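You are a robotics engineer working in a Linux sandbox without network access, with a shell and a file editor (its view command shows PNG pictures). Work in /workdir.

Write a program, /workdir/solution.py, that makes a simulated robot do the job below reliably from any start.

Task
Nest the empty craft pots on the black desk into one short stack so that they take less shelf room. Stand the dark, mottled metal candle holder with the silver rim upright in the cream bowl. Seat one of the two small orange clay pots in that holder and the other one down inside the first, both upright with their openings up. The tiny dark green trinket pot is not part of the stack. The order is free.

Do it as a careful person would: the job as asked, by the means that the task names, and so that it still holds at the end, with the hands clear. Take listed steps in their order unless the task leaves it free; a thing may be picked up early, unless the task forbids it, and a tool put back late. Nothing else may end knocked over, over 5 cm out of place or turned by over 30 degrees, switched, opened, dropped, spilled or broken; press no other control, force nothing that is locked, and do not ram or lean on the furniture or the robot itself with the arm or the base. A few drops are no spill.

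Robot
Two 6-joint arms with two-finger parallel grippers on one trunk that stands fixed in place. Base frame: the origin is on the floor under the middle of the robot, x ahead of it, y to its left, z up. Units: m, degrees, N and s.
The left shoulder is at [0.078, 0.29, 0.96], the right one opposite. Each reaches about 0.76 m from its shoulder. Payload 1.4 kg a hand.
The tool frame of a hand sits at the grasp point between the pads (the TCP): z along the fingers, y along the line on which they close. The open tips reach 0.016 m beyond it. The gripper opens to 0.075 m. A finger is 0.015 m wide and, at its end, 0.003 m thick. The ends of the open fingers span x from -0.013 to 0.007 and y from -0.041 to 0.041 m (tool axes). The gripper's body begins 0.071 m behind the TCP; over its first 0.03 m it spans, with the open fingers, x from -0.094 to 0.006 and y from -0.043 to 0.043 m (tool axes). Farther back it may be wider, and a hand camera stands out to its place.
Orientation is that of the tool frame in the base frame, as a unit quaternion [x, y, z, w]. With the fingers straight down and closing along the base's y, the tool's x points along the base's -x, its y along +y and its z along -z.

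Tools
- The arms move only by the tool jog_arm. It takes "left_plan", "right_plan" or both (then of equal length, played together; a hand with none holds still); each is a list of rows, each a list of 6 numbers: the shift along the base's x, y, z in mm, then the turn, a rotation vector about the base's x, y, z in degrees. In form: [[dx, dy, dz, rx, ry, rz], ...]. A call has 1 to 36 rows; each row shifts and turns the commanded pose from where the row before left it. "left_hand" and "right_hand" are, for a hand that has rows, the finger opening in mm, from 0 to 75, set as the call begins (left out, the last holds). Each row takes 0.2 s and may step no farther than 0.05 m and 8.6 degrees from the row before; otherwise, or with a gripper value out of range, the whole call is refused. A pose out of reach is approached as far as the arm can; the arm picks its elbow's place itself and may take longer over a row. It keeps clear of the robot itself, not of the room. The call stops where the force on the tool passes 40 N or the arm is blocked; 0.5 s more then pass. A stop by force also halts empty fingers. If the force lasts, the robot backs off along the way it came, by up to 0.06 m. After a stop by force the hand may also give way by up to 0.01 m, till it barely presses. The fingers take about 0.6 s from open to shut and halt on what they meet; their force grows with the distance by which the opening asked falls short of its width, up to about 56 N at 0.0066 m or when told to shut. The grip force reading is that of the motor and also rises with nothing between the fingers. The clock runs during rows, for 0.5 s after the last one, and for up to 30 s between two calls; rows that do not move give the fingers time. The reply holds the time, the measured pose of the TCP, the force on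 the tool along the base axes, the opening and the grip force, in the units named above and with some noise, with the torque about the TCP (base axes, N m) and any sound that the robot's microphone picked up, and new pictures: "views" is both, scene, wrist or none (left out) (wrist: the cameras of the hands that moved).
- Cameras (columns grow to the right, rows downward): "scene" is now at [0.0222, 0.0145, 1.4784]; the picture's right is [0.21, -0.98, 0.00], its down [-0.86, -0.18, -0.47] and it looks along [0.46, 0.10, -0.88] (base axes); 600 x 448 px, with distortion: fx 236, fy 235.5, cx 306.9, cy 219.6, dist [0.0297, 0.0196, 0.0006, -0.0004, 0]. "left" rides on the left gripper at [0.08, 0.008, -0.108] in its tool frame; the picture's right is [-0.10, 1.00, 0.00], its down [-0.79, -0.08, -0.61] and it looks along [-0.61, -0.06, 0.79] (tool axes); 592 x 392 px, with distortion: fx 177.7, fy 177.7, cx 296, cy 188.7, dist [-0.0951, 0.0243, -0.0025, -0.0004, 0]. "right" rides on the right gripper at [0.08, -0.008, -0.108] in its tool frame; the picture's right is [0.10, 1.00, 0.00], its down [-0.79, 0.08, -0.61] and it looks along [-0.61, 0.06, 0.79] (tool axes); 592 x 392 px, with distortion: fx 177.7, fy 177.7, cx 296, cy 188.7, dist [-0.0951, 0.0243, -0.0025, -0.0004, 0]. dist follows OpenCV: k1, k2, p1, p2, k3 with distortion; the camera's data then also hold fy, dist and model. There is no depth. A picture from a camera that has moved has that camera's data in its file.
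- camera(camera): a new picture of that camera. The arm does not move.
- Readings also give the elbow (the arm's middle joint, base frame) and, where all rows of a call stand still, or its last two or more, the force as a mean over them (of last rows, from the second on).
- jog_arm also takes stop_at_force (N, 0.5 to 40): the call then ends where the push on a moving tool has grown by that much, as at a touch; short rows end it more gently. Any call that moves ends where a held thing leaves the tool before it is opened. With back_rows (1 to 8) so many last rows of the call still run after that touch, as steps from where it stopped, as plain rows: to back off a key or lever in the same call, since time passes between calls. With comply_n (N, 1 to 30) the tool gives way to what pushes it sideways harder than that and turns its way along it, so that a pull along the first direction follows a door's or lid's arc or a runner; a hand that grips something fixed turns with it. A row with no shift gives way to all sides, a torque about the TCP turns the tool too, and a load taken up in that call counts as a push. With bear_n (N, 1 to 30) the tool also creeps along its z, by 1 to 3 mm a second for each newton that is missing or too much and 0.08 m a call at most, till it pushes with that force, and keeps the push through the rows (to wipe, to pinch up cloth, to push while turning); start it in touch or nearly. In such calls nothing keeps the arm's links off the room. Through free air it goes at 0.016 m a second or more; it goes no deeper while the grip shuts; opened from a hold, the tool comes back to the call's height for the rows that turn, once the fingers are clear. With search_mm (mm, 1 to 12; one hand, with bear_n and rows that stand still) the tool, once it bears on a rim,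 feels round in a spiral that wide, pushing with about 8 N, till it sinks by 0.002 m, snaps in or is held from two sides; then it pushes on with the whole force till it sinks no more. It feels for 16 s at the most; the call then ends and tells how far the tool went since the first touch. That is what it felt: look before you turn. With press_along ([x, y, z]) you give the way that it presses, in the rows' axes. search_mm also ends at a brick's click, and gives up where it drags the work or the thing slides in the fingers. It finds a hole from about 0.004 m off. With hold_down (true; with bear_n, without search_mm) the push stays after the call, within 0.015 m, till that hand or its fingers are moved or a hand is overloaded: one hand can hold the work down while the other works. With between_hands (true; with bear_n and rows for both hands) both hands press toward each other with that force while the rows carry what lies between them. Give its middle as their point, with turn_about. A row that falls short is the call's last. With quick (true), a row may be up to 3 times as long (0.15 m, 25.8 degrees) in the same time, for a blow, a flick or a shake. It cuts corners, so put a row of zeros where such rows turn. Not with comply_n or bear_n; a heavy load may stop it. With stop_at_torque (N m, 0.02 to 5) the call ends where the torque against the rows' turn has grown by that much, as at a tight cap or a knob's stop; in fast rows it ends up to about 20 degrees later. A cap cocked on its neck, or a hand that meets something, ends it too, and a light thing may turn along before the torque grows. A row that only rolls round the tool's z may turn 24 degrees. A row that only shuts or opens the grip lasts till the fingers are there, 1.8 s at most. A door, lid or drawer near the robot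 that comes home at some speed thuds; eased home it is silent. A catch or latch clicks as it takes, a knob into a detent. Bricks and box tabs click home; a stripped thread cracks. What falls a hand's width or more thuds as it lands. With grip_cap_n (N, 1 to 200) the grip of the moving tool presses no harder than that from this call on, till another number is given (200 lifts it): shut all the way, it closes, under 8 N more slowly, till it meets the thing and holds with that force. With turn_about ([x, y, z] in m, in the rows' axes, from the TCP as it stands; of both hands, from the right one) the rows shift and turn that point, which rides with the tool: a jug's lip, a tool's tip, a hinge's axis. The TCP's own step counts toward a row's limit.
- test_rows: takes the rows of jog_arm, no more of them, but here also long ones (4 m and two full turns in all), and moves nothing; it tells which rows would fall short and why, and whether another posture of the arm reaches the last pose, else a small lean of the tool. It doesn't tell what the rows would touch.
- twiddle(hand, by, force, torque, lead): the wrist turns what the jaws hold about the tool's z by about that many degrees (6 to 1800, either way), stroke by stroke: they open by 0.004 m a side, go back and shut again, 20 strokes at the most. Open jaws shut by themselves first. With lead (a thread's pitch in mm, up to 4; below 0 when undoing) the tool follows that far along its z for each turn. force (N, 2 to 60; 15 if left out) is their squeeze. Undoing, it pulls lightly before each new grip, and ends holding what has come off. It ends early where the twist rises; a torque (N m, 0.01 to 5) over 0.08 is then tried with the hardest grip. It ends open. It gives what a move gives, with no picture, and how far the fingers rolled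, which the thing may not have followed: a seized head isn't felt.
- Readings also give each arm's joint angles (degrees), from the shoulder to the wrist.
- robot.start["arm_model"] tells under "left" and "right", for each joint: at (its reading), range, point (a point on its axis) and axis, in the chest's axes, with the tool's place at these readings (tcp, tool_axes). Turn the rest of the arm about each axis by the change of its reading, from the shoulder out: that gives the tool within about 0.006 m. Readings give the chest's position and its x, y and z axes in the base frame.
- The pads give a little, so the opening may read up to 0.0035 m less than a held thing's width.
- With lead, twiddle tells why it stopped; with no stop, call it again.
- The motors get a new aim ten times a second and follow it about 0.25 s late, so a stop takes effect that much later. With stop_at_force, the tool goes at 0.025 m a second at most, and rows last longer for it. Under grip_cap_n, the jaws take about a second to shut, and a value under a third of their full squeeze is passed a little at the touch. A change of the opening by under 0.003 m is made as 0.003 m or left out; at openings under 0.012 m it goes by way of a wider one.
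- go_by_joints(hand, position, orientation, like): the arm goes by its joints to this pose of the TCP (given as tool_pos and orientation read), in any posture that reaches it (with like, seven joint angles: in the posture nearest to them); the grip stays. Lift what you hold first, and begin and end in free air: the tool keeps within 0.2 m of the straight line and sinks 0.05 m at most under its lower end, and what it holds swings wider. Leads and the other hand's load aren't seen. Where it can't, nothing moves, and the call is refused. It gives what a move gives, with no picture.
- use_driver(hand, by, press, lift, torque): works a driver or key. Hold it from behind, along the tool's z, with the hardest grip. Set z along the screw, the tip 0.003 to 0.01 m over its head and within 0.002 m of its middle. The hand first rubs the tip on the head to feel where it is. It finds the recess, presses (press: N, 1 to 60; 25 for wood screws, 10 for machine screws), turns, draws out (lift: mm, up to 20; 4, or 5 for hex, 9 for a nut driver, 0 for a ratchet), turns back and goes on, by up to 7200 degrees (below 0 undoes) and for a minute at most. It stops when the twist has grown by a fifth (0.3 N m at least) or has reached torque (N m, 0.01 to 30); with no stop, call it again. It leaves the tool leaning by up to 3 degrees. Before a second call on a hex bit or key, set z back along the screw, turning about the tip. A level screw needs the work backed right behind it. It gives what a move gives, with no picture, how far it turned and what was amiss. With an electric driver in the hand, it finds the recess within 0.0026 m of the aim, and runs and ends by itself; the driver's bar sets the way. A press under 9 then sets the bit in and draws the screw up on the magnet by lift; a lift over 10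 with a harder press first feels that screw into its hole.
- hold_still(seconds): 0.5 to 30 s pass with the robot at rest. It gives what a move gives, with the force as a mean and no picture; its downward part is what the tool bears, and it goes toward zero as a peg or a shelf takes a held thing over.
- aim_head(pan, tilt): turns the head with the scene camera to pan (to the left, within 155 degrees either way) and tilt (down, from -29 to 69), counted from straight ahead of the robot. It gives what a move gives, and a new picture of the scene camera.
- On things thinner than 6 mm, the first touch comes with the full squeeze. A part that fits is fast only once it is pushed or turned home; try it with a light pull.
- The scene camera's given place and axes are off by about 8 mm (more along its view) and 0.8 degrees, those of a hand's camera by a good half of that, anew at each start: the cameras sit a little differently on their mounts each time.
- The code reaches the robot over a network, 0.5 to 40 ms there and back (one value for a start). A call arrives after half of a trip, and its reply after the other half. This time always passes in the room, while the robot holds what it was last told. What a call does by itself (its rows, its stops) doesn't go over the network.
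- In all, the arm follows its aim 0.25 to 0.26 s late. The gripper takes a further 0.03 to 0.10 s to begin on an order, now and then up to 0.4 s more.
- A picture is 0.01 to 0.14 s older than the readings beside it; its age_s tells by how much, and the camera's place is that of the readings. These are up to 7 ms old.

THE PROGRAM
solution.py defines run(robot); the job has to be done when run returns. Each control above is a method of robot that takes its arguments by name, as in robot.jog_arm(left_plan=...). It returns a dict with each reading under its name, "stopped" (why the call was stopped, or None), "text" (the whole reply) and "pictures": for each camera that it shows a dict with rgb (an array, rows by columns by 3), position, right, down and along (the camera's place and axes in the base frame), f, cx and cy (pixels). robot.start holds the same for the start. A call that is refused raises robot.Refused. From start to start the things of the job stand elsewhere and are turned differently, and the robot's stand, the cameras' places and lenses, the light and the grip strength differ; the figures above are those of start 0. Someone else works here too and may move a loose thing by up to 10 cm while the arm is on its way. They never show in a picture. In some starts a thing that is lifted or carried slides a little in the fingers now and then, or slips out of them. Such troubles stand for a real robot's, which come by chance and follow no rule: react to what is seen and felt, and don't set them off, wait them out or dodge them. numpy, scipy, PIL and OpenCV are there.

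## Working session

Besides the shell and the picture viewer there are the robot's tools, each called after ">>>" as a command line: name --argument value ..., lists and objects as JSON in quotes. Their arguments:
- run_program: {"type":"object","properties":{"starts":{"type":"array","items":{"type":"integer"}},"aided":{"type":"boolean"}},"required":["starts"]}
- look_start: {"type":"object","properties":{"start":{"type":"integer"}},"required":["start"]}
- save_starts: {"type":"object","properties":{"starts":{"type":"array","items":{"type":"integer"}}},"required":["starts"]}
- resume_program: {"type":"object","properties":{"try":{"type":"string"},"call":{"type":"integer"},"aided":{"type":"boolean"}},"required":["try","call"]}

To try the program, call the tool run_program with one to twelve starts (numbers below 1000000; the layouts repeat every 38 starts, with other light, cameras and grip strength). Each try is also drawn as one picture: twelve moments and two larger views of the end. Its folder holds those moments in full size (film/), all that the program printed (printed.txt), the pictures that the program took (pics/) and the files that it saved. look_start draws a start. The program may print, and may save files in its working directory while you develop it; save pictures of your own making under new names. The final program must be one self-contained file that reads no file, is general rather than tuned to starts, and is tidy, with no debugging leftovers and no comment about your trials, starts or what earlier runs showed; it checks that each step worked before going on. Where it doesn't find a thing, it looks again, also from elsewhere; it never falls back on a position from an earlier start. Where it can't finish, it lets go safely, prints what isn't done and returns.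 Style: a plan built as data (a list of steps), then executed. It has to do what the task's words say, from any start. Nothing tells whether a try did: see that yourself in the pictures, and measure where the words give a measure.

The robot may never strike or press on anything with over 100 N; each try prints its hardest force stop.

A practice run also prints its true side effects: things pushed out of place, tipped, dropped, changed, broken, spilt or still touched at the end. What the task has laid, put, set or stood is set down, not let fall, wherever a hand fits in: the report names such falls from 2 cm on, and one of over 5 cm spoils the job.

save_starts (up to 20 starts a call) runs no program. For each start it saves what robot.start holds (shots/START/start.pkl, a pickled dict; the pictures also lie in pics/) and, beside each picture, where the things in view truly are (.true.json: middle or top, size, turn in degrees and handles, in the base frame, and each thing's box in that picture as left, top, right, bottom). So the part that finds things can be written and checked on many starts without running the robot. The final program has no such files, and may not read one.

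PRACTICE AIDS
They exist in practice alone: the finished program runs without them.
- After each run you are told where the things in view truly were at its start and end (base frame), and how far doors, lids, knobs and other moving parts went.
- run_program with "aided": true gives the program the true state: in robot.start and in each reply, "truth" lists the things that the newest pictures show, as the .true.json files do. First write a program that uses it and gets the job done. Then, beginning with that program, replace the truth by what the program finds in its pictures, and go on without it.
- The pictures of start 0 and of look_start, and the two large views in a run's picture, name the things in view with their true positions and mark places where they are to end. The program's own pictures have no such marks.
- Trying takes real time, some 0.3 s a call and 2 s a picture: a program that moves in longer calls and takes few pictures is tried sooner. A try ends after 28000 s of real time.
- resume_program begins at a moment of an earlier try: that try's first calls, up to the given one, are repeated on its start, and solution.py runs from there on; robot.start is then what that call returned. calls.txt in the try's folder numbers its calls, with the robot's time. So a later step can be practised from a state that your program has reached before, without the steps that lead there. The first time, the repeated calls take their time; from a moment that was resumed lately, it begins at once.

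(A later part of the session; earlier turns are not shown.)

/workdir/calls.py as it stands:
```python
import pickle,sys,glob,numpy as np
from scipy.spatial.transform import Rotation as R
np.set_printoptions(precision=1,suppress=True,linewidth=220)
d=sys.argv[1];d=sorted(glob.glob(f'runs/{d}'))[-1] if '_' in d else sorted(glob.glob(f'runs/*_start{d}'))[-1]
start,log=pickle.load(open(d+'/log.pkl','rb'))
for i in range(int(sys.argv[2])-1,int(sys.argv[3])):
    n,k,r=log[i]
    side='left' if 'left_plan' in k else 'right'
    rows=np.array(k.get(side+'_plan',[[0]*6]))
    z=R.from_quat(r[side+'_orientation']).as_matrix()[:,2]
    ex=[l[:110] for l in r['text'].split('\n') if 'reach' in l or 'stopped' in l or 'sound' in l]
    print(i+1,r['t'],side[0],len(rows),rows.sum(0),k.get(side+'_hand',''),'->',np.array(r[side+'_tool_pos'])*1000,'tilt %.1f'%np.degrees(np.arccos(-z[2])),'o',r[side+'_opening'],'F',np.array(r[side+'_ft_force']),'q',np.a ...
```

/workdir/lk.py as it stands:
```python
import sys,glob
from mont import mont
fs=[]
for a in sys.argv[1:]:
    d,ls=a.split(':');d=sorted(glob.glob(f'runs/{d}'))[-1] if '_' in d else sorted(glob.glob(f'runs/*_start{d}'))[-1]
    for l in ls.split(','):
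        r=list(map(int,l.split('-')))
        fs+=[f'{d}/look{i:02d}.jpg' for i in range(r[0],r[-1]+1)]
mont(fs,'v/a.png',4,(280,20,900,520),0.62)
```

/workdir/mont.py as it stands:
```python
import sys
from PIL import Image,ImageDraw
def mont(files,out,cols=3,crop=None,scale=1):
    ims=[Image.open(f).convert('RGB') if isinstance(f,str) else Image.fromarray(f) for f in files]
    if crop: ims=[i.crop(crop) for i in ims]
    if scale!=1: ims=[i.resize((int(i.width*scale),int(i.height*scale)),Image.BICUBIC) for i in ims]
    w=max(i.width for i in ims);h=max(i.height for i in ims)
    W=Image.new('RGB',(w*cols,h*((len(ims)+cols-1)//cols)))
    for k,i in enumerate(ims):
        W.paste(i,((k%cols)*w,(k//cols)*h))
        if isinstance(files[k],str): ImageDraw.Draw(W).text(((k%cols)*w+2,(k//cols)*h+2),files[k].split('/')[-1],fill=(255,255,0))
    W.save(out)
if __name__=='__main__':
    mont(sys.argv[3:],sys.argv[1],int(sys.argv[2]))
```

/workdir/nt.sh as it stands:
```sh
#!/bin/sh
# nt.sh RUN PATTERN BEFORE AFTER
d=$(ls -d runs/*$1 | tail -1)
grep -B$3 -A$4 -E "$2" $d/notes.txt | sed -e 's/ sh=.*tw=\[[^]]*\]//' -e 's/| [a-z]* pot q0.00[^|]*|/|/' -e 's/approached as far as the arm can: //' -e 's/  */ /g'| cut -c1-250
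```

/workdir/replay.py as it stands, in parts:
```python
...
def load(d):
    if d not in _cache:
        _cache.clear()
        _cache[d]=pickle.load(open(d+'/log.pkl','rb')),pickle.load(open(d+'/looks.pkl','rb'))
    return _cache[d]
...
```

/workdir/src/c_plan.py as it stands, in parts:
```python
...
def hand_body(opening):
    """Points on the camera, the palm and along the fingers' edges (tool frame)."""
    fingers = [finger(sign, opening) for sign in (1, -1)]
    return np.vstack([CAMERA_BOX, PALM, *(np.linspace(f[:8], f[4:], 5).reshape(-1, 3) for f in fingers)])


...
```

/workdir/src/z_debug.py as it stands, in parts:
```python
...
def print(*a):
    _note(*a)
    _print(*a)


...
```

```bash
cd /workdir && ./nt.sh 022_start4 "pot>pot l62" 3 22 | cut -c1-220; echo; ./nt.sh 022_start0 "r35R|r125" 0 14 | cut -c1-200
```

```text
L72 c336 l z=0.811 o=2.7 miss=[-3 0 1] | bowl q0.88 [744 167 0] 0d e[-11 -7 -1] 0d | holder* q0.88 [747 171 12] 7d e[-11 -4 1] 6d n2
L73 c340 l z=0.893 o=12.6 miss=[-3 0 -6] | bowl q0.95 [743 170 0] 0d e[-12 -4 -1] 0d | holder q0.85 [745 173 9] 4d e[-12 -4 0] 4d | pot q0.00 [747 169 13] 3d e[-12 -6 0] 4d | pot q1.00 [747 169 39] 5d e[-11 -5 0] 4d n3
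map [('bowl', 743, 170, 0, None), ('holder', 745, 173, 4, 'bowl'), ('pot', 747, 169, 3, 'holder'), ('pot', 747, 169, 5, 'pot'), ('trinket', 520, 390, 0, None)]
plan 1s: pot>pot l62
== pot pot left [-4. 0. 42.]
L74 c343 l z=0.939 o=74.8 miss=[ 0 -3 -19] | bowl q0.00 [743 170 0] 0d e[-12 -4 -1] 0d | holder q0.93 [745 168 8] 4d e[-13 -8 -1] 4d | pot q0.00 [746 164 12] 4d e[-13 -10 -1] 4d | pot q1.00 [746 164 37] 5d e[-12 -9 -1] 4
L75 c349 l z=0.869 o=74.8 miss=[0 0 1] | bowl q0.94 [744 168 0] 0d e[-11 -6 -1] 0d | holder q0.80 [741 167 11] 3d e[-17 -8 2] 4d | pot q0.00 [742 167 15] 3d e[-17 -7 3] 4d | pot q0.70 [742 167 39] 6d e[-16 -7 1] 4d n3
L76 c355 l z=0.822 o=74.8 miss=[ 0 1 -1] | bowl q0.86 [743 165 0] 0d e[-12 -9 -1] 0d | holder q0.58 [739 163 11] 8d e[-21 -10 2] 4d | pot q0.00 [741 164 16] 7d e[-20 -8 3] 4d | pot q0.00 [739 166 40] 9d e[-21 -6 1] 4d n2
L77 c364 l z=0.872 o=47.6 miss=[ 1 -2 7] | pot* q0.13 [737 168 94] 8d e[-21 -7 -1] 9d n1
L78 c366 l z=0.899 o=47.6 miss=[ -3 -2 -21] | bowl q0.00 [743 165 0] 0d e[ -9 -18 -1] 0d | holder q0.00 [739 163 11] 8d e[-30 -22 -77] 1d | pot q0.00 [741 164 16] 7d e[-25 -11 -76] 1d | pot* q0.12 [742 168 120] 2d e[-23 
L79 c367 l z=0.899 o=47.6 miss=[ -3 -2 -21] | bowl q0.00 [743 165 0] 0d e[ -9 -18 -1] 0d | holder q0.00 [739 163 11] 8d e[-30 -22 -77] 1d | pot q0.00 [741 164 16] 7d e[-25 -11 -76] 1d | pot* q0.13 [742 168 120] 2d e[-23 
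Setback: the bowl is not where it was
L80 c370 l z=0.915 o=47.3 miss=[-2 -2 -7] | pot* q0.14 [741 168 136] 1d e[-22 -7 0] 8d n1
Setback: the place for the pot cannot be reached
L81 c374 l z=0.927 o=46.9 miss=[ 1 -2 -1] | pot* q0.15 [737 167 148] 0d e[-23 -8 0] 8d n1
Setback: the place for the pot cannot be reached
L82 c377 l z=0.938 o=46.9 miss=[-1 -1 -1] | pot* q0.19 [738 167 159] 0d e[-22 -7 1] 8d n1
Setback: the place for the pot cannot be reached
L83 c380 l z=0.943 o=46.6 miss=[ 1 -1 5] | pot* q0.16 [737 167 164] 0d e[-23 -7 0] 8d n1
Setback: the place for the pot cannot be reached
 !! call 382 t=705.3 ['left hand out of reach, row 1 (row 1: the arm is stretched; short by 0.006 m and 0.0 degrees)']
 !! call 384 t=706.9 ['left hand out of reach, row 1 (row 1: the arm is stretched; short by 0.01 m and 0.0 degrees)']
 !! call 385 t=707.7 ['left hand out of reach, row 1 (row 1: the arm is stretched; short by 0.005 m and 0.0 degrees)']
L84 c386 l z=0.969 o=46.6 miss=[ 4 1 16] | pot* q0.13 [736 167 189] 1d e[-28 -6 -2] 7d n1
Setback: the place for the pot cannot be reached
L85 c391 l z=0.982 o=46.2 miss=[ 1 1 -2] | pot* q0.09 [741 167 204] 4d e[-22 -7 0] 7d n1

plan 9s: pot>[42 6]lying l125; pot>[42 6] r35R
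== pot None left [-4. 0. 18.]
L09 c54 l z=0.874 o=59.5 miss=[ 1 0 -1] | pot q0.66 [483 110 20] 80d e[12 7 4] 82d n3
L10 c57 l z=0.819 o=59.5 miss=[ 0 -1 0] | pot q0.72 [483 105 20] 80d e[12 2 4] 82d n3
L11 c61 l z=0.771 o=59.5 miss=[ 0 -1 1] | pot q0.84 [500 108 20] 80d e[29 5 4] 82d n2
L12 c66 l z=0.815 o=59.5 miss=[-1 0 -1] | pot q0.91 [483 101 20] 80d e[12 -3 4] 82d n3
L13 c73 l z=0.771 o=59.5 miss=[-1 0 0] | pot q0.76 [498 106 20] 80d e[27 2 4] 82d n2
L14 c78 l z=0.814 o=59.5 miss=[0 1 0] | pot q0.88 [483 101 20] 80d e[12 -3 4] 82d n3
L15 c82 l z=0.771 o=59.5 miss=[ 0 1 -1] | pot q0.75 [498 105 20] 80d e[26 1 4] 82d n2
Setback: the fingers do not get round the pot
L16 c89 r z=0.894 o=19.8 miss=[ -1 -2 -14] | holder q0.96 [689 -56 0] 0d e[24 0 0] 0d n1
L17 c90 r z=0.894 o=19.8 miss=[ -1 -2 -14] | holder q0.96 [689 -56 0] 0d e[24 0 0] 0d n1
L18 c93 l z=0.877 o=19.5 miss=[ -2 2 -10] n1
L19 c95 l z=0.879 o=19.5 miss=[-3 1 -2] n2
tumble2 8s pot q0.89 tilt 80 yaw 27 [506. 125. 764.] truth ([0.491, 0.116, 0.76], 82)
--
plan 12s: pot>[38 10]lying r125; pot>[38 10] l35
== pot None right [-4. 0. 18.]
L22 c102 r z=0.883 o=59.7 miss=[ -2 0 -12] | pot q0.97 [482 111 20] 80d e[12 6 4] 82d n3
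L23 c108 r z=0.815 o=59.7 miss=[0 1 1] | pot q0.89 [485 106 20] 80d e[15 0 4] 82d n3
L24 c115 r z=0.771 o=59.7 miss=[ 0 -1 0] | pot q0.92 [499 113 20] 80d e[29 8 4] 82d n2
L25 c123 r z=0.813 o=59.7 miss=[0 0 0] | pot q0.93 [485 106 20] 80d e[15 0 4] 82d n3
L26 c132 r z=0.766 o=59.7 miss=[0 0 0] | pot q0.64 [489 102 20] 80d e[21 0 4] 82d n2
L27 c139 r z=0.838 o=48.5 miss=[0 3 7] | pot* q0.83 [489 102 90] 80d e[21 5 1] 83d n3
L28 c141 r z=0.849 o=47.8 miss=[-3 -1 0] | pot* q0.97 [383 80 103] 81d e[20 7 -1] 83d n2
L29 c144 r z=0.802 o=47.8 miss=[ 1 -1 -1] | pot* q1.00 [380 78 55] 80d e[16 10 0] 81d n2
L30 c152 r z=0.766 o=47.8 miss=[-1 -3 3] | pot* q1.00 [381 79 19] 82d e[15 10 2] 81d n2
L31 c156 r z=0.839 o=57.8 miss=[0 0 0] | pot q1.00 [379 75 20] 80d e[16 4 4] 82d n3
== pot None left [-3. 0. 44.]
L32 c160 l z=0.873 o=69.5 miss=[-3 -1 -8] | pot q0.93 [383 81 20] 80d e[20 10 4] 82d n2
L33 c163 l z=0.821 o=69.5 miss=[ 0 1 -1] | pot q0.88 [383 81 20] 80d e[20 10 4] 82d n2
```

```bash
cd /workdir && python3 lk.py 022_start0:9-12 022_start4:75-78
```

```text
(no output)
```

View /workdir/v/a.png

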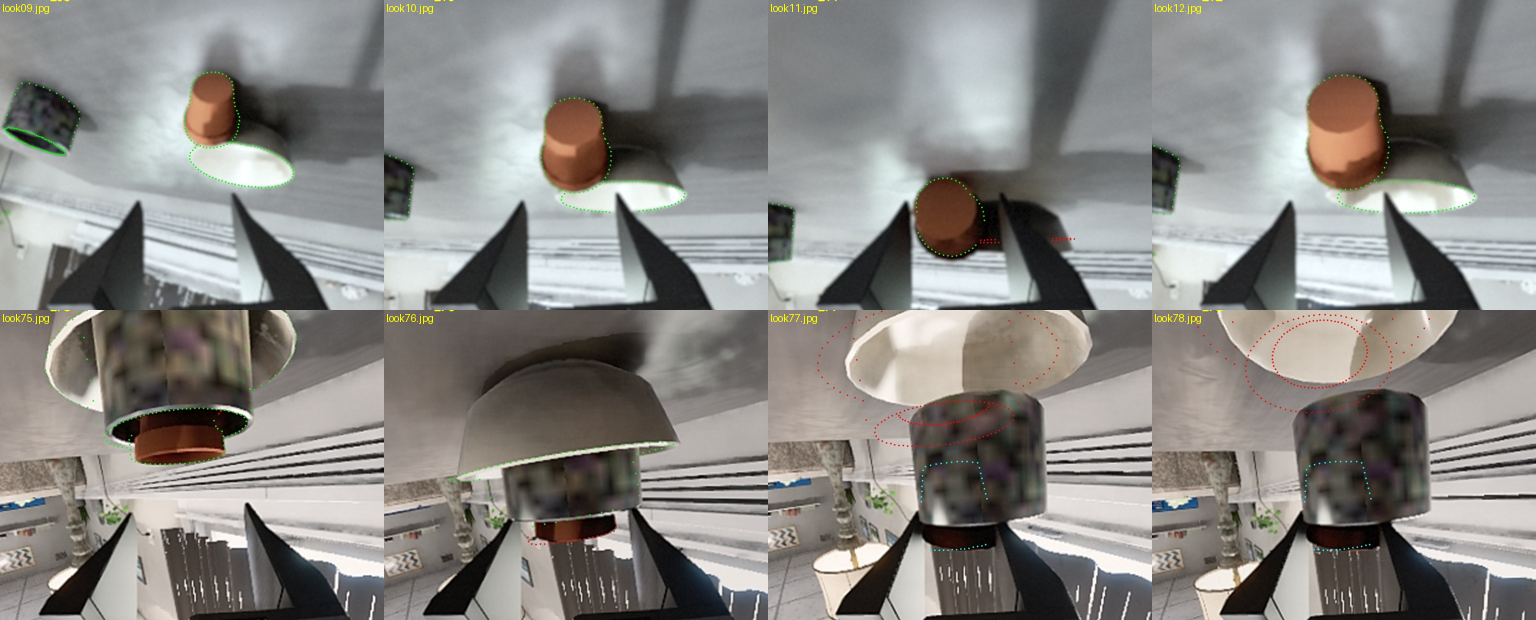

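```bash
cd /workdir && ./nt.sh 022_start0 "l35R" 0 5 | cut -c1-200 | head -24; echo; ./nt.sh 022_start26 "plan.*(r35|r55|r125|l115)" 0 9 | grep -v "^tumble\|^map" | cut -c1-170 | head -90
```

```text
plan 6s: pot>[38 24] l35R
== pot None left [ 4. 23. 49.]
L63 c287 l z=0.863 o=20.0 miss=[-4 -3 -9] | pot q0.50 [576 288 20] 80d e[17 7 3] 79d n3
L64 c290 l z=0.808 o=20.0 miss=[ 0 -1 -1] | pot q0.62 [578 290 20] 80d e[19 10 3] 79d n2
L65 c296 l z=0.771 o=20.0 miss=[1 0 0] | pot q0.50 [583 295 20] 80d e[18 15 3] 80d n2
L66 c301 l z=0.804 o=20.0 miss=[1 1 0] | pot q0.73 [584 295 20] 80d e[19 14 3] 80d n2
--
plan 5s: pot>[38 24] l35R
== pot None left [ 4. 23. 49.]
L75 c326 l z=0.865 o=20.0 miss=[-3 0 -8] | pot q0.50 [591 287 20] 80d e[16 9 4] 82d n3
L76 c329 l z=0.804 o=20.0 miss=[-1 1 -1] | pot q0.53 [590 289 20] 80d e[15 11 4] 82d n2
L77 c335 l z=0.771 o=20.0 miss=[-1 0 1] | pot q0.00 [590 289 20] 80d e[11 11 4] 82d n1
L78 c336 l z=0.771 o=20.0 miss=[-1 0 1] | pot q0.00 [590 289 20] 80d e[11 11 4] 82d n1
--
plan 9s: pot>[38 24] l35R
== pot None left [ 4. 23. 49.]
L85 c355 l z=0.866 o=20.0 miss=[ -5 -2 -13] | pot q0.49 [595 281 20] 80d e[15 5 4] 82d n3
L86 c361 l z=0.804 o=20.0 miss=[0 0 0] | pot q0.00 [595 281 20] 80d e[15 5 4] 82d n2
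L87 c362 l z=0.804 o=20.0 miss=[0 0 0] | pot q0.00 [595 281 20] 80d e[15 5 4] 82d n2
Setback: the pot is not where it was
--
plan 9s: pot>[38 24] l35R
== pot None left [ 4. 23. 49.]
L94 c381 l z=0.863 o=20.0 miss=[-3 0 -9] | pot q0.55 [591 278 20] 80d e[12 5 4] 82d n3

plan 12s: pot>[ 38 -30] r55
== pot None right [ 3. 0. 44.]
L18 c72 r z=0.871 o=70.1 miss=[-2 1 -3] | pot q0.94 [527 24 20] 80d e[21 3 4] 82d n3
L19 c75 r z=0.818 o=70.1 miss=[0 0 2] | pot q0.71 [527 24 20] 80d e[21 3 4] 82d n3
L20 c78 r z=0.770 o=70.1 miss=[ 0 -1 -1] | pot q0.00 [527 24 20] 80d e[21 3 4] 82d n2
L21 c79 r z=0.770 o=70.1 miss=[ 0 -1 -1] | pot q0.00 [527 24 20] 80d e[21 3 4] 82d n2
Setback: the pot is not where it was
L22 c85 r z=0.889 o=20.3 miss=[ 0 0 -8] | holder q0.88 [ 592 -246 0] 0d e[22 3 0] 0d n2
L23 c86 r z=0.889 o=20.3 miss=[ 0 0 -8] | holder q0.88 [ 592 -246 0] 0d e[22 3 0] 0d n2
L24 c89 l z=0.891 o=19.9 miss=[ -2 -2 -10] n1
--
plan 6s: pot>[38 0]lying l115; pot>[38 0] r35
== pot None left [-3. 0. 38.]
L28 c99 l z=0.881 o=69.9 miss=[ -2 -2 -10] | pot q0.94 [526 31 20] 80d e[20 10 4] 82d n2
L29 c102 l z=0.820 o=69.9 miss=[-1 0 0] | pot q0.90 [525 29 20] 80d e[20 8 4] 82d n1
L30 c111 l z=0.768 o=69.9 miss=[ 1 -1 2] | pot q0.77 [527 27 20] 80d e[21 6 4] 82d n1
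L31 c117 l z=0.845 o=52.6 miss=[ 1 -1 5] | pot* q0.95 [525 28 96] 82d e[22 6 3] 83d n1
L32 c119 l z=0.852 o=52.6 miss=[0 1 0] | pot* q0.85 [360 17 102] 81d e[17 7 4] 82d n2
L33 c122 l z=0.804 o=52.6 miss=[0 0 0] | pot* q0.91 [363 16 53] 80d e[18 8 3] 81d n1
L34 c129 l z=0.771 o=52.6 miss=[-1 2 -1] | pot* q0.85 [364 14 21] 79d e[16 8 4] 80d n2
L35 c133 l z=0.845 o=62.5 miss=[0 0 0] | pot q0.92 [365 18 20] 80d e[14 10 4] 82d n3
--
plan 3s: pot>[38 0] r35
== pot None right [-3. 0. 44.]
L45 c165 r z=0.886 o=69.7 miss=[ -3 0 -11] | pot q0.98 [390 -47 20] 80d e[19 -1 4] 82d n2
L46 c168 r z=0.822 o=69.7 miss=[ 1 0 -1] | pot q0.95 [390 -48 20] 80d e[18 -1 4] 82d n2
L47 c173 r z=0.780 o=69.7 miss=[-2 2 -9] | pot q0.98 [390 -48 20] 80d e[18 -1 4] 82d n2
L48 c180 r z=0.820 o=69.7 miss=[-1 0 -1] | pot q0.98 [390 -49 20] 80d e[19 -2 4] 82d n2
L49 c186 r z=0.781 o=69.9 miss=[ 0 1 -9] | pot q0.96 [390 -48 20] 80d e[18 -1 4] 82d n2
L50 c194 r z=0.820 o=69.7 miss=[ 0 0 -1] | pot q0.98 [390 -49 20] 80d e[18 -2 4] 82d n2
L51 c200 r z=0.781 o=69.9 miss=[ -1 1 -10] | pot q0.98 [390 -48 20] 80d e[18 -2 4] 82d n2
Setback: the fingers do not get round the pot
--
plan 4s: pot>[ 38 -30] r35
== pot None right [ 1. 0. 45.]
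L58 c220 r z=0.880 o=69.9 miss=[-2 0 -7] | pot q0.89 [393 -41 20] 80d e[19 6 4] 82d n3
L59 c223 r z=0.821 o=69.9 miss=[-1 0 -1] | pot q0.90 [392 -39 20] 80d e[18 8 4] 82d n2
L60 c226 r z=0.770 o=69.9 miss=[ 0 -1 -1] | pot q0.90 [391 -36 20] 80d e[17 11 4] 82d n2
 !! call 229 t=538.5 ['stopped in row 10 (right hand): the held thing left the tool; the commanded pose is now the measured one']
Setback: stopped in row 10 (right hand): the held thing left the tool; the commanded pose is now the measured one
L61 c236 r z=0.880 o=19.9 miss=[ 0 2 -3] | holder q0.87 [ 590 -246 0] 0d e[20 3 0] 0d n2
L62 c237 r z=0.880 o=19.9 miss=[ 0 2 -3] | holder q0.89 [ 590 -246 0] 0d e[20 3 0] 0d n2
L63 c239 r z=0.878 o=19.9 miss=[0 1 3] n1
--
plan 4s: pot>[38 0] r35
== pot None right [-3. 0. 44.]
L67 c248 r z=0.874 o=70.1 miss=[0 2 1] | pot q0.99 [ 381 -128 20] 80d e[20 5 4] 82d n3
L68 c251 r z=0.821 o=70.1 miss=[ 1 -1 1] | pot q0.99 [ 380 -125 20] 80d e[19 8 4] 82d n2
L69 c257 r z=0.779 o=69.3 miss=[-1 -1 -6] | pot q0.98 [ 380 -124 20] 80d e[19 9 4] 82d n1
L70 c261 r z=0.818 o=70.1 miss=[1 0 1] | pot q0.98 [ 379 -124 20] 80d e[18 9 4] 82d n2
L71 c267 r z=0.780 o=69.3 miss=[ 0 0 -8] | pot q0.98 [ 380 -123 20] 80d e[19 10 4] 82d n1
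L72 c273 r z=0.819 o=70.1 miss=[0 0 0] | pot q0.99 [ 379 -123 20] 80d e[18 10 4] 82d n2
 !! call 277 t=631.2 ['stopped in row 4 (right hand): the force on the tool passed its limit at 40 N (the readings are from after the stop); the commanded pose is now the
Setback: stopped in row 4 (right hand): the force on the tool passed its limit at 40 N (the readings are from after the stop); the commanded pose is now the measured one
--
plan 3s: pot>[38 0] r35
== pot None right [-3. 0. 44.]
L79 c294 r z=0.876 o=69.9 miss=[-1 2 -1] | pot q0.98 [ 379 -127 20] 80d e[18 7 4] 82d n3
L80 c297 r z=0.821 o=69.9 miss=[1 0 1] | pot q0.99 [ 379 -124 20] 80d e[18 9 4] 82d n2
L81 c308 r z=0.776 o=69.7 miss=[-4 0 -4] | pot q0.98 [ 379 -124 20] 80d e[18 9 4] 82d n1
 !! call 313 t=715.7 ['stopped in row 11 (right hand): the held thing left the tool; the commanded pose is now the measured one']
Setback: stopped in row 11 (right hand): the held thing left the tool; the commanded pose is now the measured one
L82 c320 r z=0.879 o=19.9 miss=[ 1 0 -4] | holder q0.90 [ 587 -246 0] 0d e[17 3 0] 0d n2
L83 c321 r z=0.879 o=19.9 miss=[ 1 0 -4] | holder q0.89 [ 587 -246 0] 0d e[17 3 0] 0d n2
L84 c323 r z=0.871 o=19.9 miss=[1 1 6] n2
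--
plan 4s: pot>[38 0] r55
== pot None right [-4. 0. 42.]
L88 c332 r z=0.876 o=70.1 miss=[ 1 3 -3] | pot q0.97 [ 377 -145 20] 80d e[10 12 4] 82d n2
L89 c335 r z=0.820 o=70.1 miss=[0 1 0] | pot q1.00 [ 376 -144 20] 80d e[ 9 13 4] 82d n1
L90 c339 r z=0.770 o=70.1 miss=[ 0 -1 1] | pot q0.93 [ 378 -143 20] 80d e[11 14 4] 82d n2
L91 c345 r z=0.853 o=51.9 miss=[0 0 0] | pot* q1.00 [ 374 -143 102] 82d e[ 9 14 4] 82d n2
L92 c348 r z=0.870 o=51.9 miss=[-1 1 -4] | pot* q1.00 [393 -10 86] 3d e[14 8 6] 4d n2
L93 c351 r z=0.820 o=51.9 miss=[ 0 1 -1] | pot* q1.00 [379 -1 36] 1d e[12 9 8] 2d n2
L94 c358 r z=0.790 o=51.9 miss=[-5 -6 -8] | pot* q0.80 [388 10 7] 3d e[14 11 7] 3d n2
L95 c361 r z=0.848 o=61.9 miss=[2 2 6] | pot q1.00 [393 12 0] 0d e[19 14 0] 0d n3
```

```bash
cd /workdir && python3 lk.py 022_start0:63-65,75 022_start26:19-20,46-47,59-60,68-69; python3 calls.py 022_start26 168 174 | cut -c1-170;python3 calls.py 022_start26 226 229 | cut -c1-170; python3 calls.py 022_start26 273 277 | cut -c1-170; python3 calls.py 022_start26 308 313 | cut -c1-170
```

```text
168 428.1 r 1 [0. 0. 0. 0. 0. 0.]  -> [372.1 -90.9 817.4] tilt 45.2 o 0.0697 F [-0.1 -0.5  1.8] q [ 30.4 131.1   2.5  47.1] []
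169 429.6 r 4 [  0.3   0.6 -25.7   0.4  -0.4  -0.6]  -> [373.  -89.9 792.2] tilt 45.7 o 0.0697 F [ 0.1 -0.8  2. ] q [ 35.8 131.7  -4.6  47. ] []
170 430.9 r 4 [  0.   0. -25.   0.   0.   0.]  -> [372.1 -90.7 774.5] tilt 45.6 o 0.0697 F [-2.9 -2.9 11.6] q [ 39.7 131.6  -8.1  46.8] []
171 431.8 r 2 [ 1.   0.3 -7.6  0.2 -0.7  0.6]  -> [374.  -92.1 775.5] tilt 47.2 o 0.0697 F [-4.4 -5.7 19. ] q [ 40.5 131.   -7.8  45.1] []
172 432.8 r 2 [-0.7  1.6 -8.5 -1.4 -1.8  1.1]  -> [374.7 -92.1 774.6] tilt 47.1 o 0.0697 F [-3.4 -7.6 28. ] q [ 40.7 130.8  -7.7  45.1] []
173 433.5 r 1 [0. 0. 0. 0. 0. 0.]  -> [374.7 -92.1 774.6] tilt 47.1 o 0.0697 F [-4.6 -9.1 27.1] q [ 40.7 130.8  -7.7  45.1] []
174 435.8 r 8 [ 0.   0.  38.6  0.   0.   0. ]  -> [371.2 -88.2 784.8] tilt 45.5 o 0.0697 F [ 1.8 -0.1 -2. ] q [ 37.3 131.8  -6.6  47.3] []
226 531.5 r 1 [0. 0. 0. 0. 0. 0.]  -> [368.  -89.3 765.6] tilt 45.5 o 0.0699 F [-1.2 -0.7  2.5] q [ 29.3 131.2  -7.3  51.7] []
227 532.6 r 2 [-0.2  2.8  0.3  0.3  0.4 -0.3]  -> [368.1 -87.5 764.6] tilt 45.7 o 0.0699 F [-0.7 -1.8  0.6] q [ 29.5 131.3  -8.1  51.7] []
228 535.1 r 7 [0. 0. 0. 0. 0. 0.] 0.0 -> [368.2 -87.9 764.5] tilt 45.8 o 0.0524 F [1.  0.3 2.4] q [ 29.6 131.3  -8.2  51.7] []
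229 538.5 r 10 [ 0.   0.  81.2  0.  -0.   0. ]  -> [365.2 -88.4 839.2] tilt 45.3 o 0.0224 F [-0.2  0.  -0.9] q [ 16.  127.2  10.3  51.9] ['row 10 (right hand): the held t
273 626.6 r 1 [0. 0. 0. 0. 0. 0.]  -> [ 358.1 -178.4  813.4] tilt 45.5 o 0.0701 F [-1.1  0.3 -1.9] q [ 31.6 129.4  23.5  44.7] []
274 628.1 r 4 [ -0.4  -0.2 -24.1  -0.1  -0.1  -0.1]  -> [ 359.6 -179.2  794.3] tilt 45.5 o 0.0701 F [-1.3  1.   2.6] q [ 35.6 129.4  19.1  44.7] []
275 629.0 r 2 [-1.5  0.7 -4.3  0.2  0.3 -0.1]  -> [ 361.1 -179.   791. ] tilt 45.4 o 0.0701 F [-0.3 -0.2  1.9] q [ 36.  129.7  17.2  44.7] []
276 630.0 r 2 [-2.9  0.5 -1.3  0.2  0.8  0.1]  -> [ 358.2 -178.2  788.4] tilt 45.8 o 0.0701 F [-0.7  0.6  1.2] q [ 36.8 129.7  17.6  44.3] []
277 631.2 r 4 [  0.   0. -25.   0.   0.   0.]  -> [ 356.3 -177.9  772.8] tilt 45.9 o 0.0701 F [-0.2  0.6 -0.4] q [ 40.1 129.7  14.7  44.3] ['row 4 (right hand): the force
308 706.3 r 1 [0. 0. 0. 0. 0. 0.]  -> [ 361.  -178.2  769.9] tilt 45.3 o 0.0697 F [-3.2  0.   8.5] q [ 40.2 130.4  11.1  44.8] []
309 707.3 r 2 [ 0.6 -0.9 -1.2  0.3 -0.1  0.4]  -> [ 359.9 -179.2  771.4] tilt 46.3 o 0.0697 F [-4.7  0.5 11.2] q [ 40.6 129.8  12.6  43.8] []
310 708.3 r 2 [-1.7  0.1 -6.1 -0.7  0.8 -0.1]  -> [ 360.1 -178.6  771.1] tilt 46.2 o 0.0695 F [-6.5  0.1 14.5] q [ 40.7 129.7  12.7  43.9] []
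311 709.2 r 2 [-1.8 -0.4 -5.8 -0.6  0.7 -0.2]  -> [ 360.2 -178.8  770.9] tilt 46.2 o 0.0693 F [-7.9 -0.7 18. ] q [ 40.8 129.6  12.9  43.9] []
312 711.7 r 7 [0. 0. 0. 0. 0. 0.] 0.0 -> [ 364.8 -179.4  769.7] tilt 46.1 o 0.0519 F [-5.  -1.  15.2] q [ 41.2 129.   11.8  43.9] []
313 715.7 r 11 [ 0.   0.  87.9 -0.   0.  -0. ]  -> [ 353.  -180.4  832.9] tilt 43.8 o 0.0 F [ 2.2 -0.9 -1.5] q [ 26.2 130.1  28.5  46.4] ['row 11 (right hand): the held t
```

View /workdir/v/a.png

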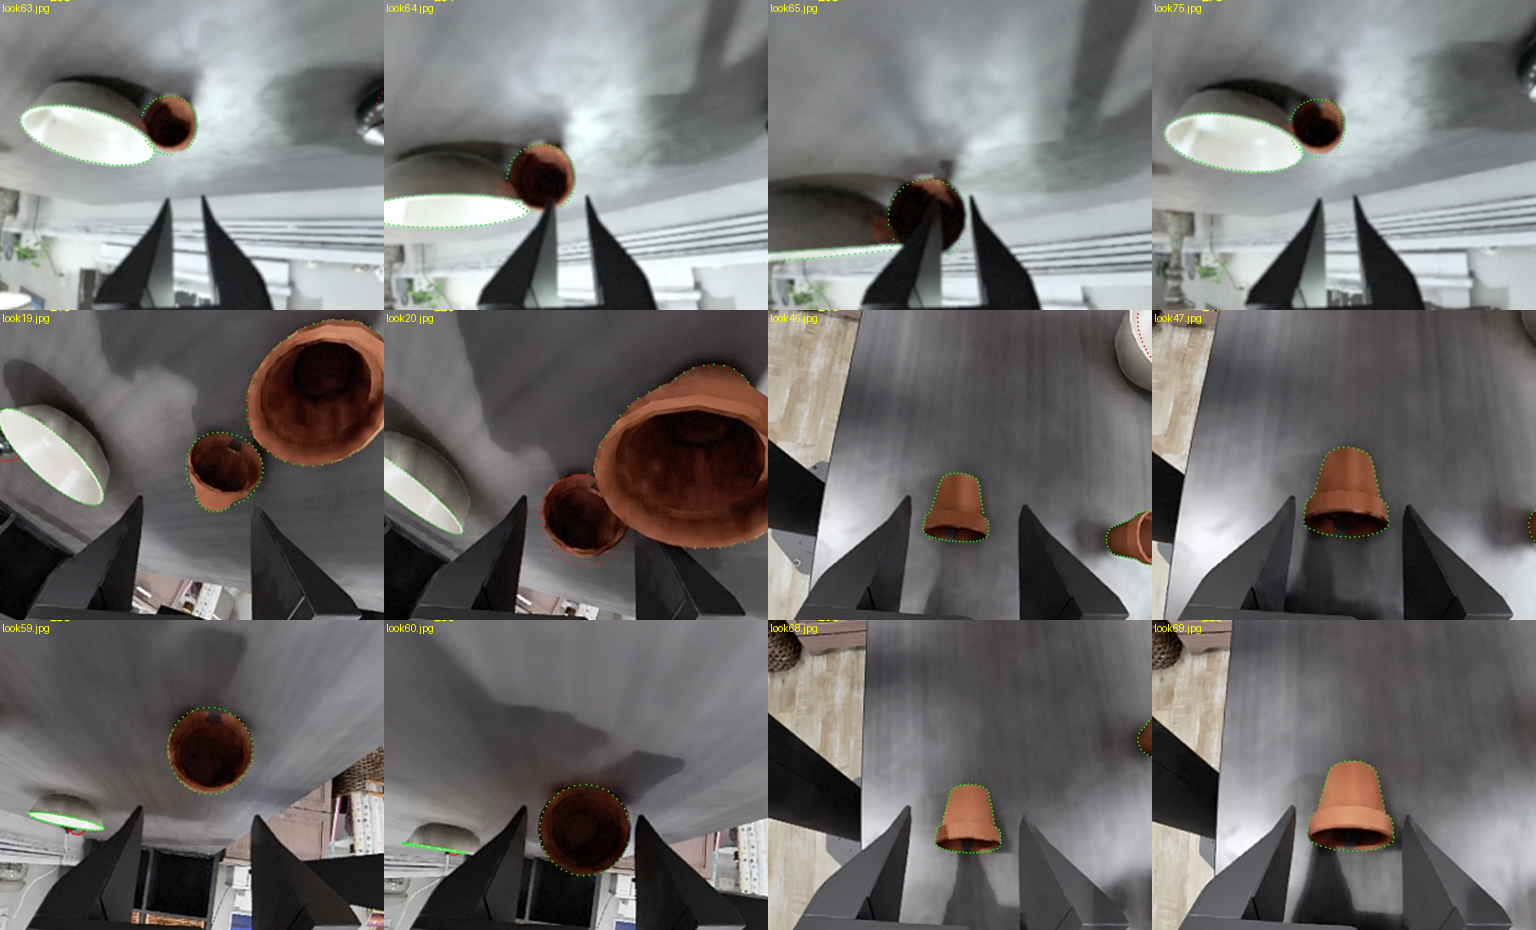

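```bash
cd /workdir && cat > t41.py <<'E'
import pickle,sys,numpy as np
exec(''.join(open(f'src/{f}.py').read() for f in ('a_vision','b_hand','c_plan','d_job')))
np.set_printoptions(precision=3,suppress=True,linewidth=200)
s,l=pickle.load(open('runs/022_start26/log.pkl','rb'))
for c in (170,173,226,277,308,339):
    r=l[c-1][2];p=np.array(r['right_tool_pos']);R=Rotation.from_quat(r['right_orientation']).as_matrix()
    B=hand_body(0.07);P=B@R.T+p;i=P[:,2].argsort()[:2]
    print(c,p,'axes z comps',R[2],'lowest',B[i].tolist(),P[i,2],r['right_joint angles'],r['right_elbow'],r['right_ft_force'],r['right_ft_torque'])
E
python3 t41.py
```

```text
170 [ 0.372 -0.091  0.774] axes z comps [ 0.713  0.057 -0.699] lowest [[-0.088, -0.064, -0.066], [-0.094, -0.043, -0.071]] [0.754 0.755] [11.3, 39.7, 0.0, 131.6, -8.1, 46.8, 109.2] [0.2449, -0.263, 1.163] [-2.9, -2.9, 11.6] [-1.1, 0.44, 0.17]
173 [ 0.375 -0.092  0.775] axes z comps [ 0.732  0.03  -0.681] lowest [[-0.094, -0.043, -0.071], [-0.088, -0.064, -0.066]] [0.753 0.753] [10.6, 40.7, 0.0, 130.8, -7.7, 45.1, 110.0] [0.2489, -0.265, 1.1601] [-4.6, -9.1, 27.1] [-2.99, 1.52, 0.43]
226 [ 0.368 -0.089  0.766] axes z comps [-0.713 -0.018 -0.701] lowest [[0.007, 0.038000000000000006, 0.016], [0.007, 0.035, 0.016]] [0.749 0.749] [22.7, 29.3, 0.0, 131.2, -7.3, 51.7, -52.3] [0.1981, -0.2421, 1.1899] [-1.2, -0.7, 2.5] [-0.01, 0.04, 0.04]
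277 [ 0.356 -0.178  0.773] axes z comps [ 0.707 -0.128 -0.696] lowest [[-0.088, 0.064, -0.066], [-0.094, 0.043, -0.071]] [0.748 0.75 ] [-5.5, 40.1, 0.0, 129.7, 14.7, 44.3, 94.0] [0.249, -0.3181, 1.1619] [-0.2, 0.6, -0.4] [-0.1, 0.02, 0.02]
308 [ 0.361 -0.178  0.77 ] axes z comps [ 0.704 -0.096 -0.704] lowest [[-0.088, 0.064, -0.066], [-0.009, 0.038000000000000006, 0.016]] [0.748 0.749] [-5.3, 40.2, 0.0, 130.4, 11.1, 44.8, 95.3] [0.2489, -0.3171, 1.162] [-3.2, 0.0, 8.5] [-0.93, -0.18, -0.33]
339 [ 0.4   -0.178  0.769] axes z comps [ 0.41   0.131 -0.903] lowest [[-0.009, -0.038000000000000006, 0.016], [-0.009, -0.035, 0.016]] [0.745 0.746] [6.7, 54.9, 0.0, 82.5, 58.0, 69.4, 34.3] [0.2941, -0.2719, 1.112] [0.2, 0.4, 1.5] [0.02, 0.02, 0.0]
```

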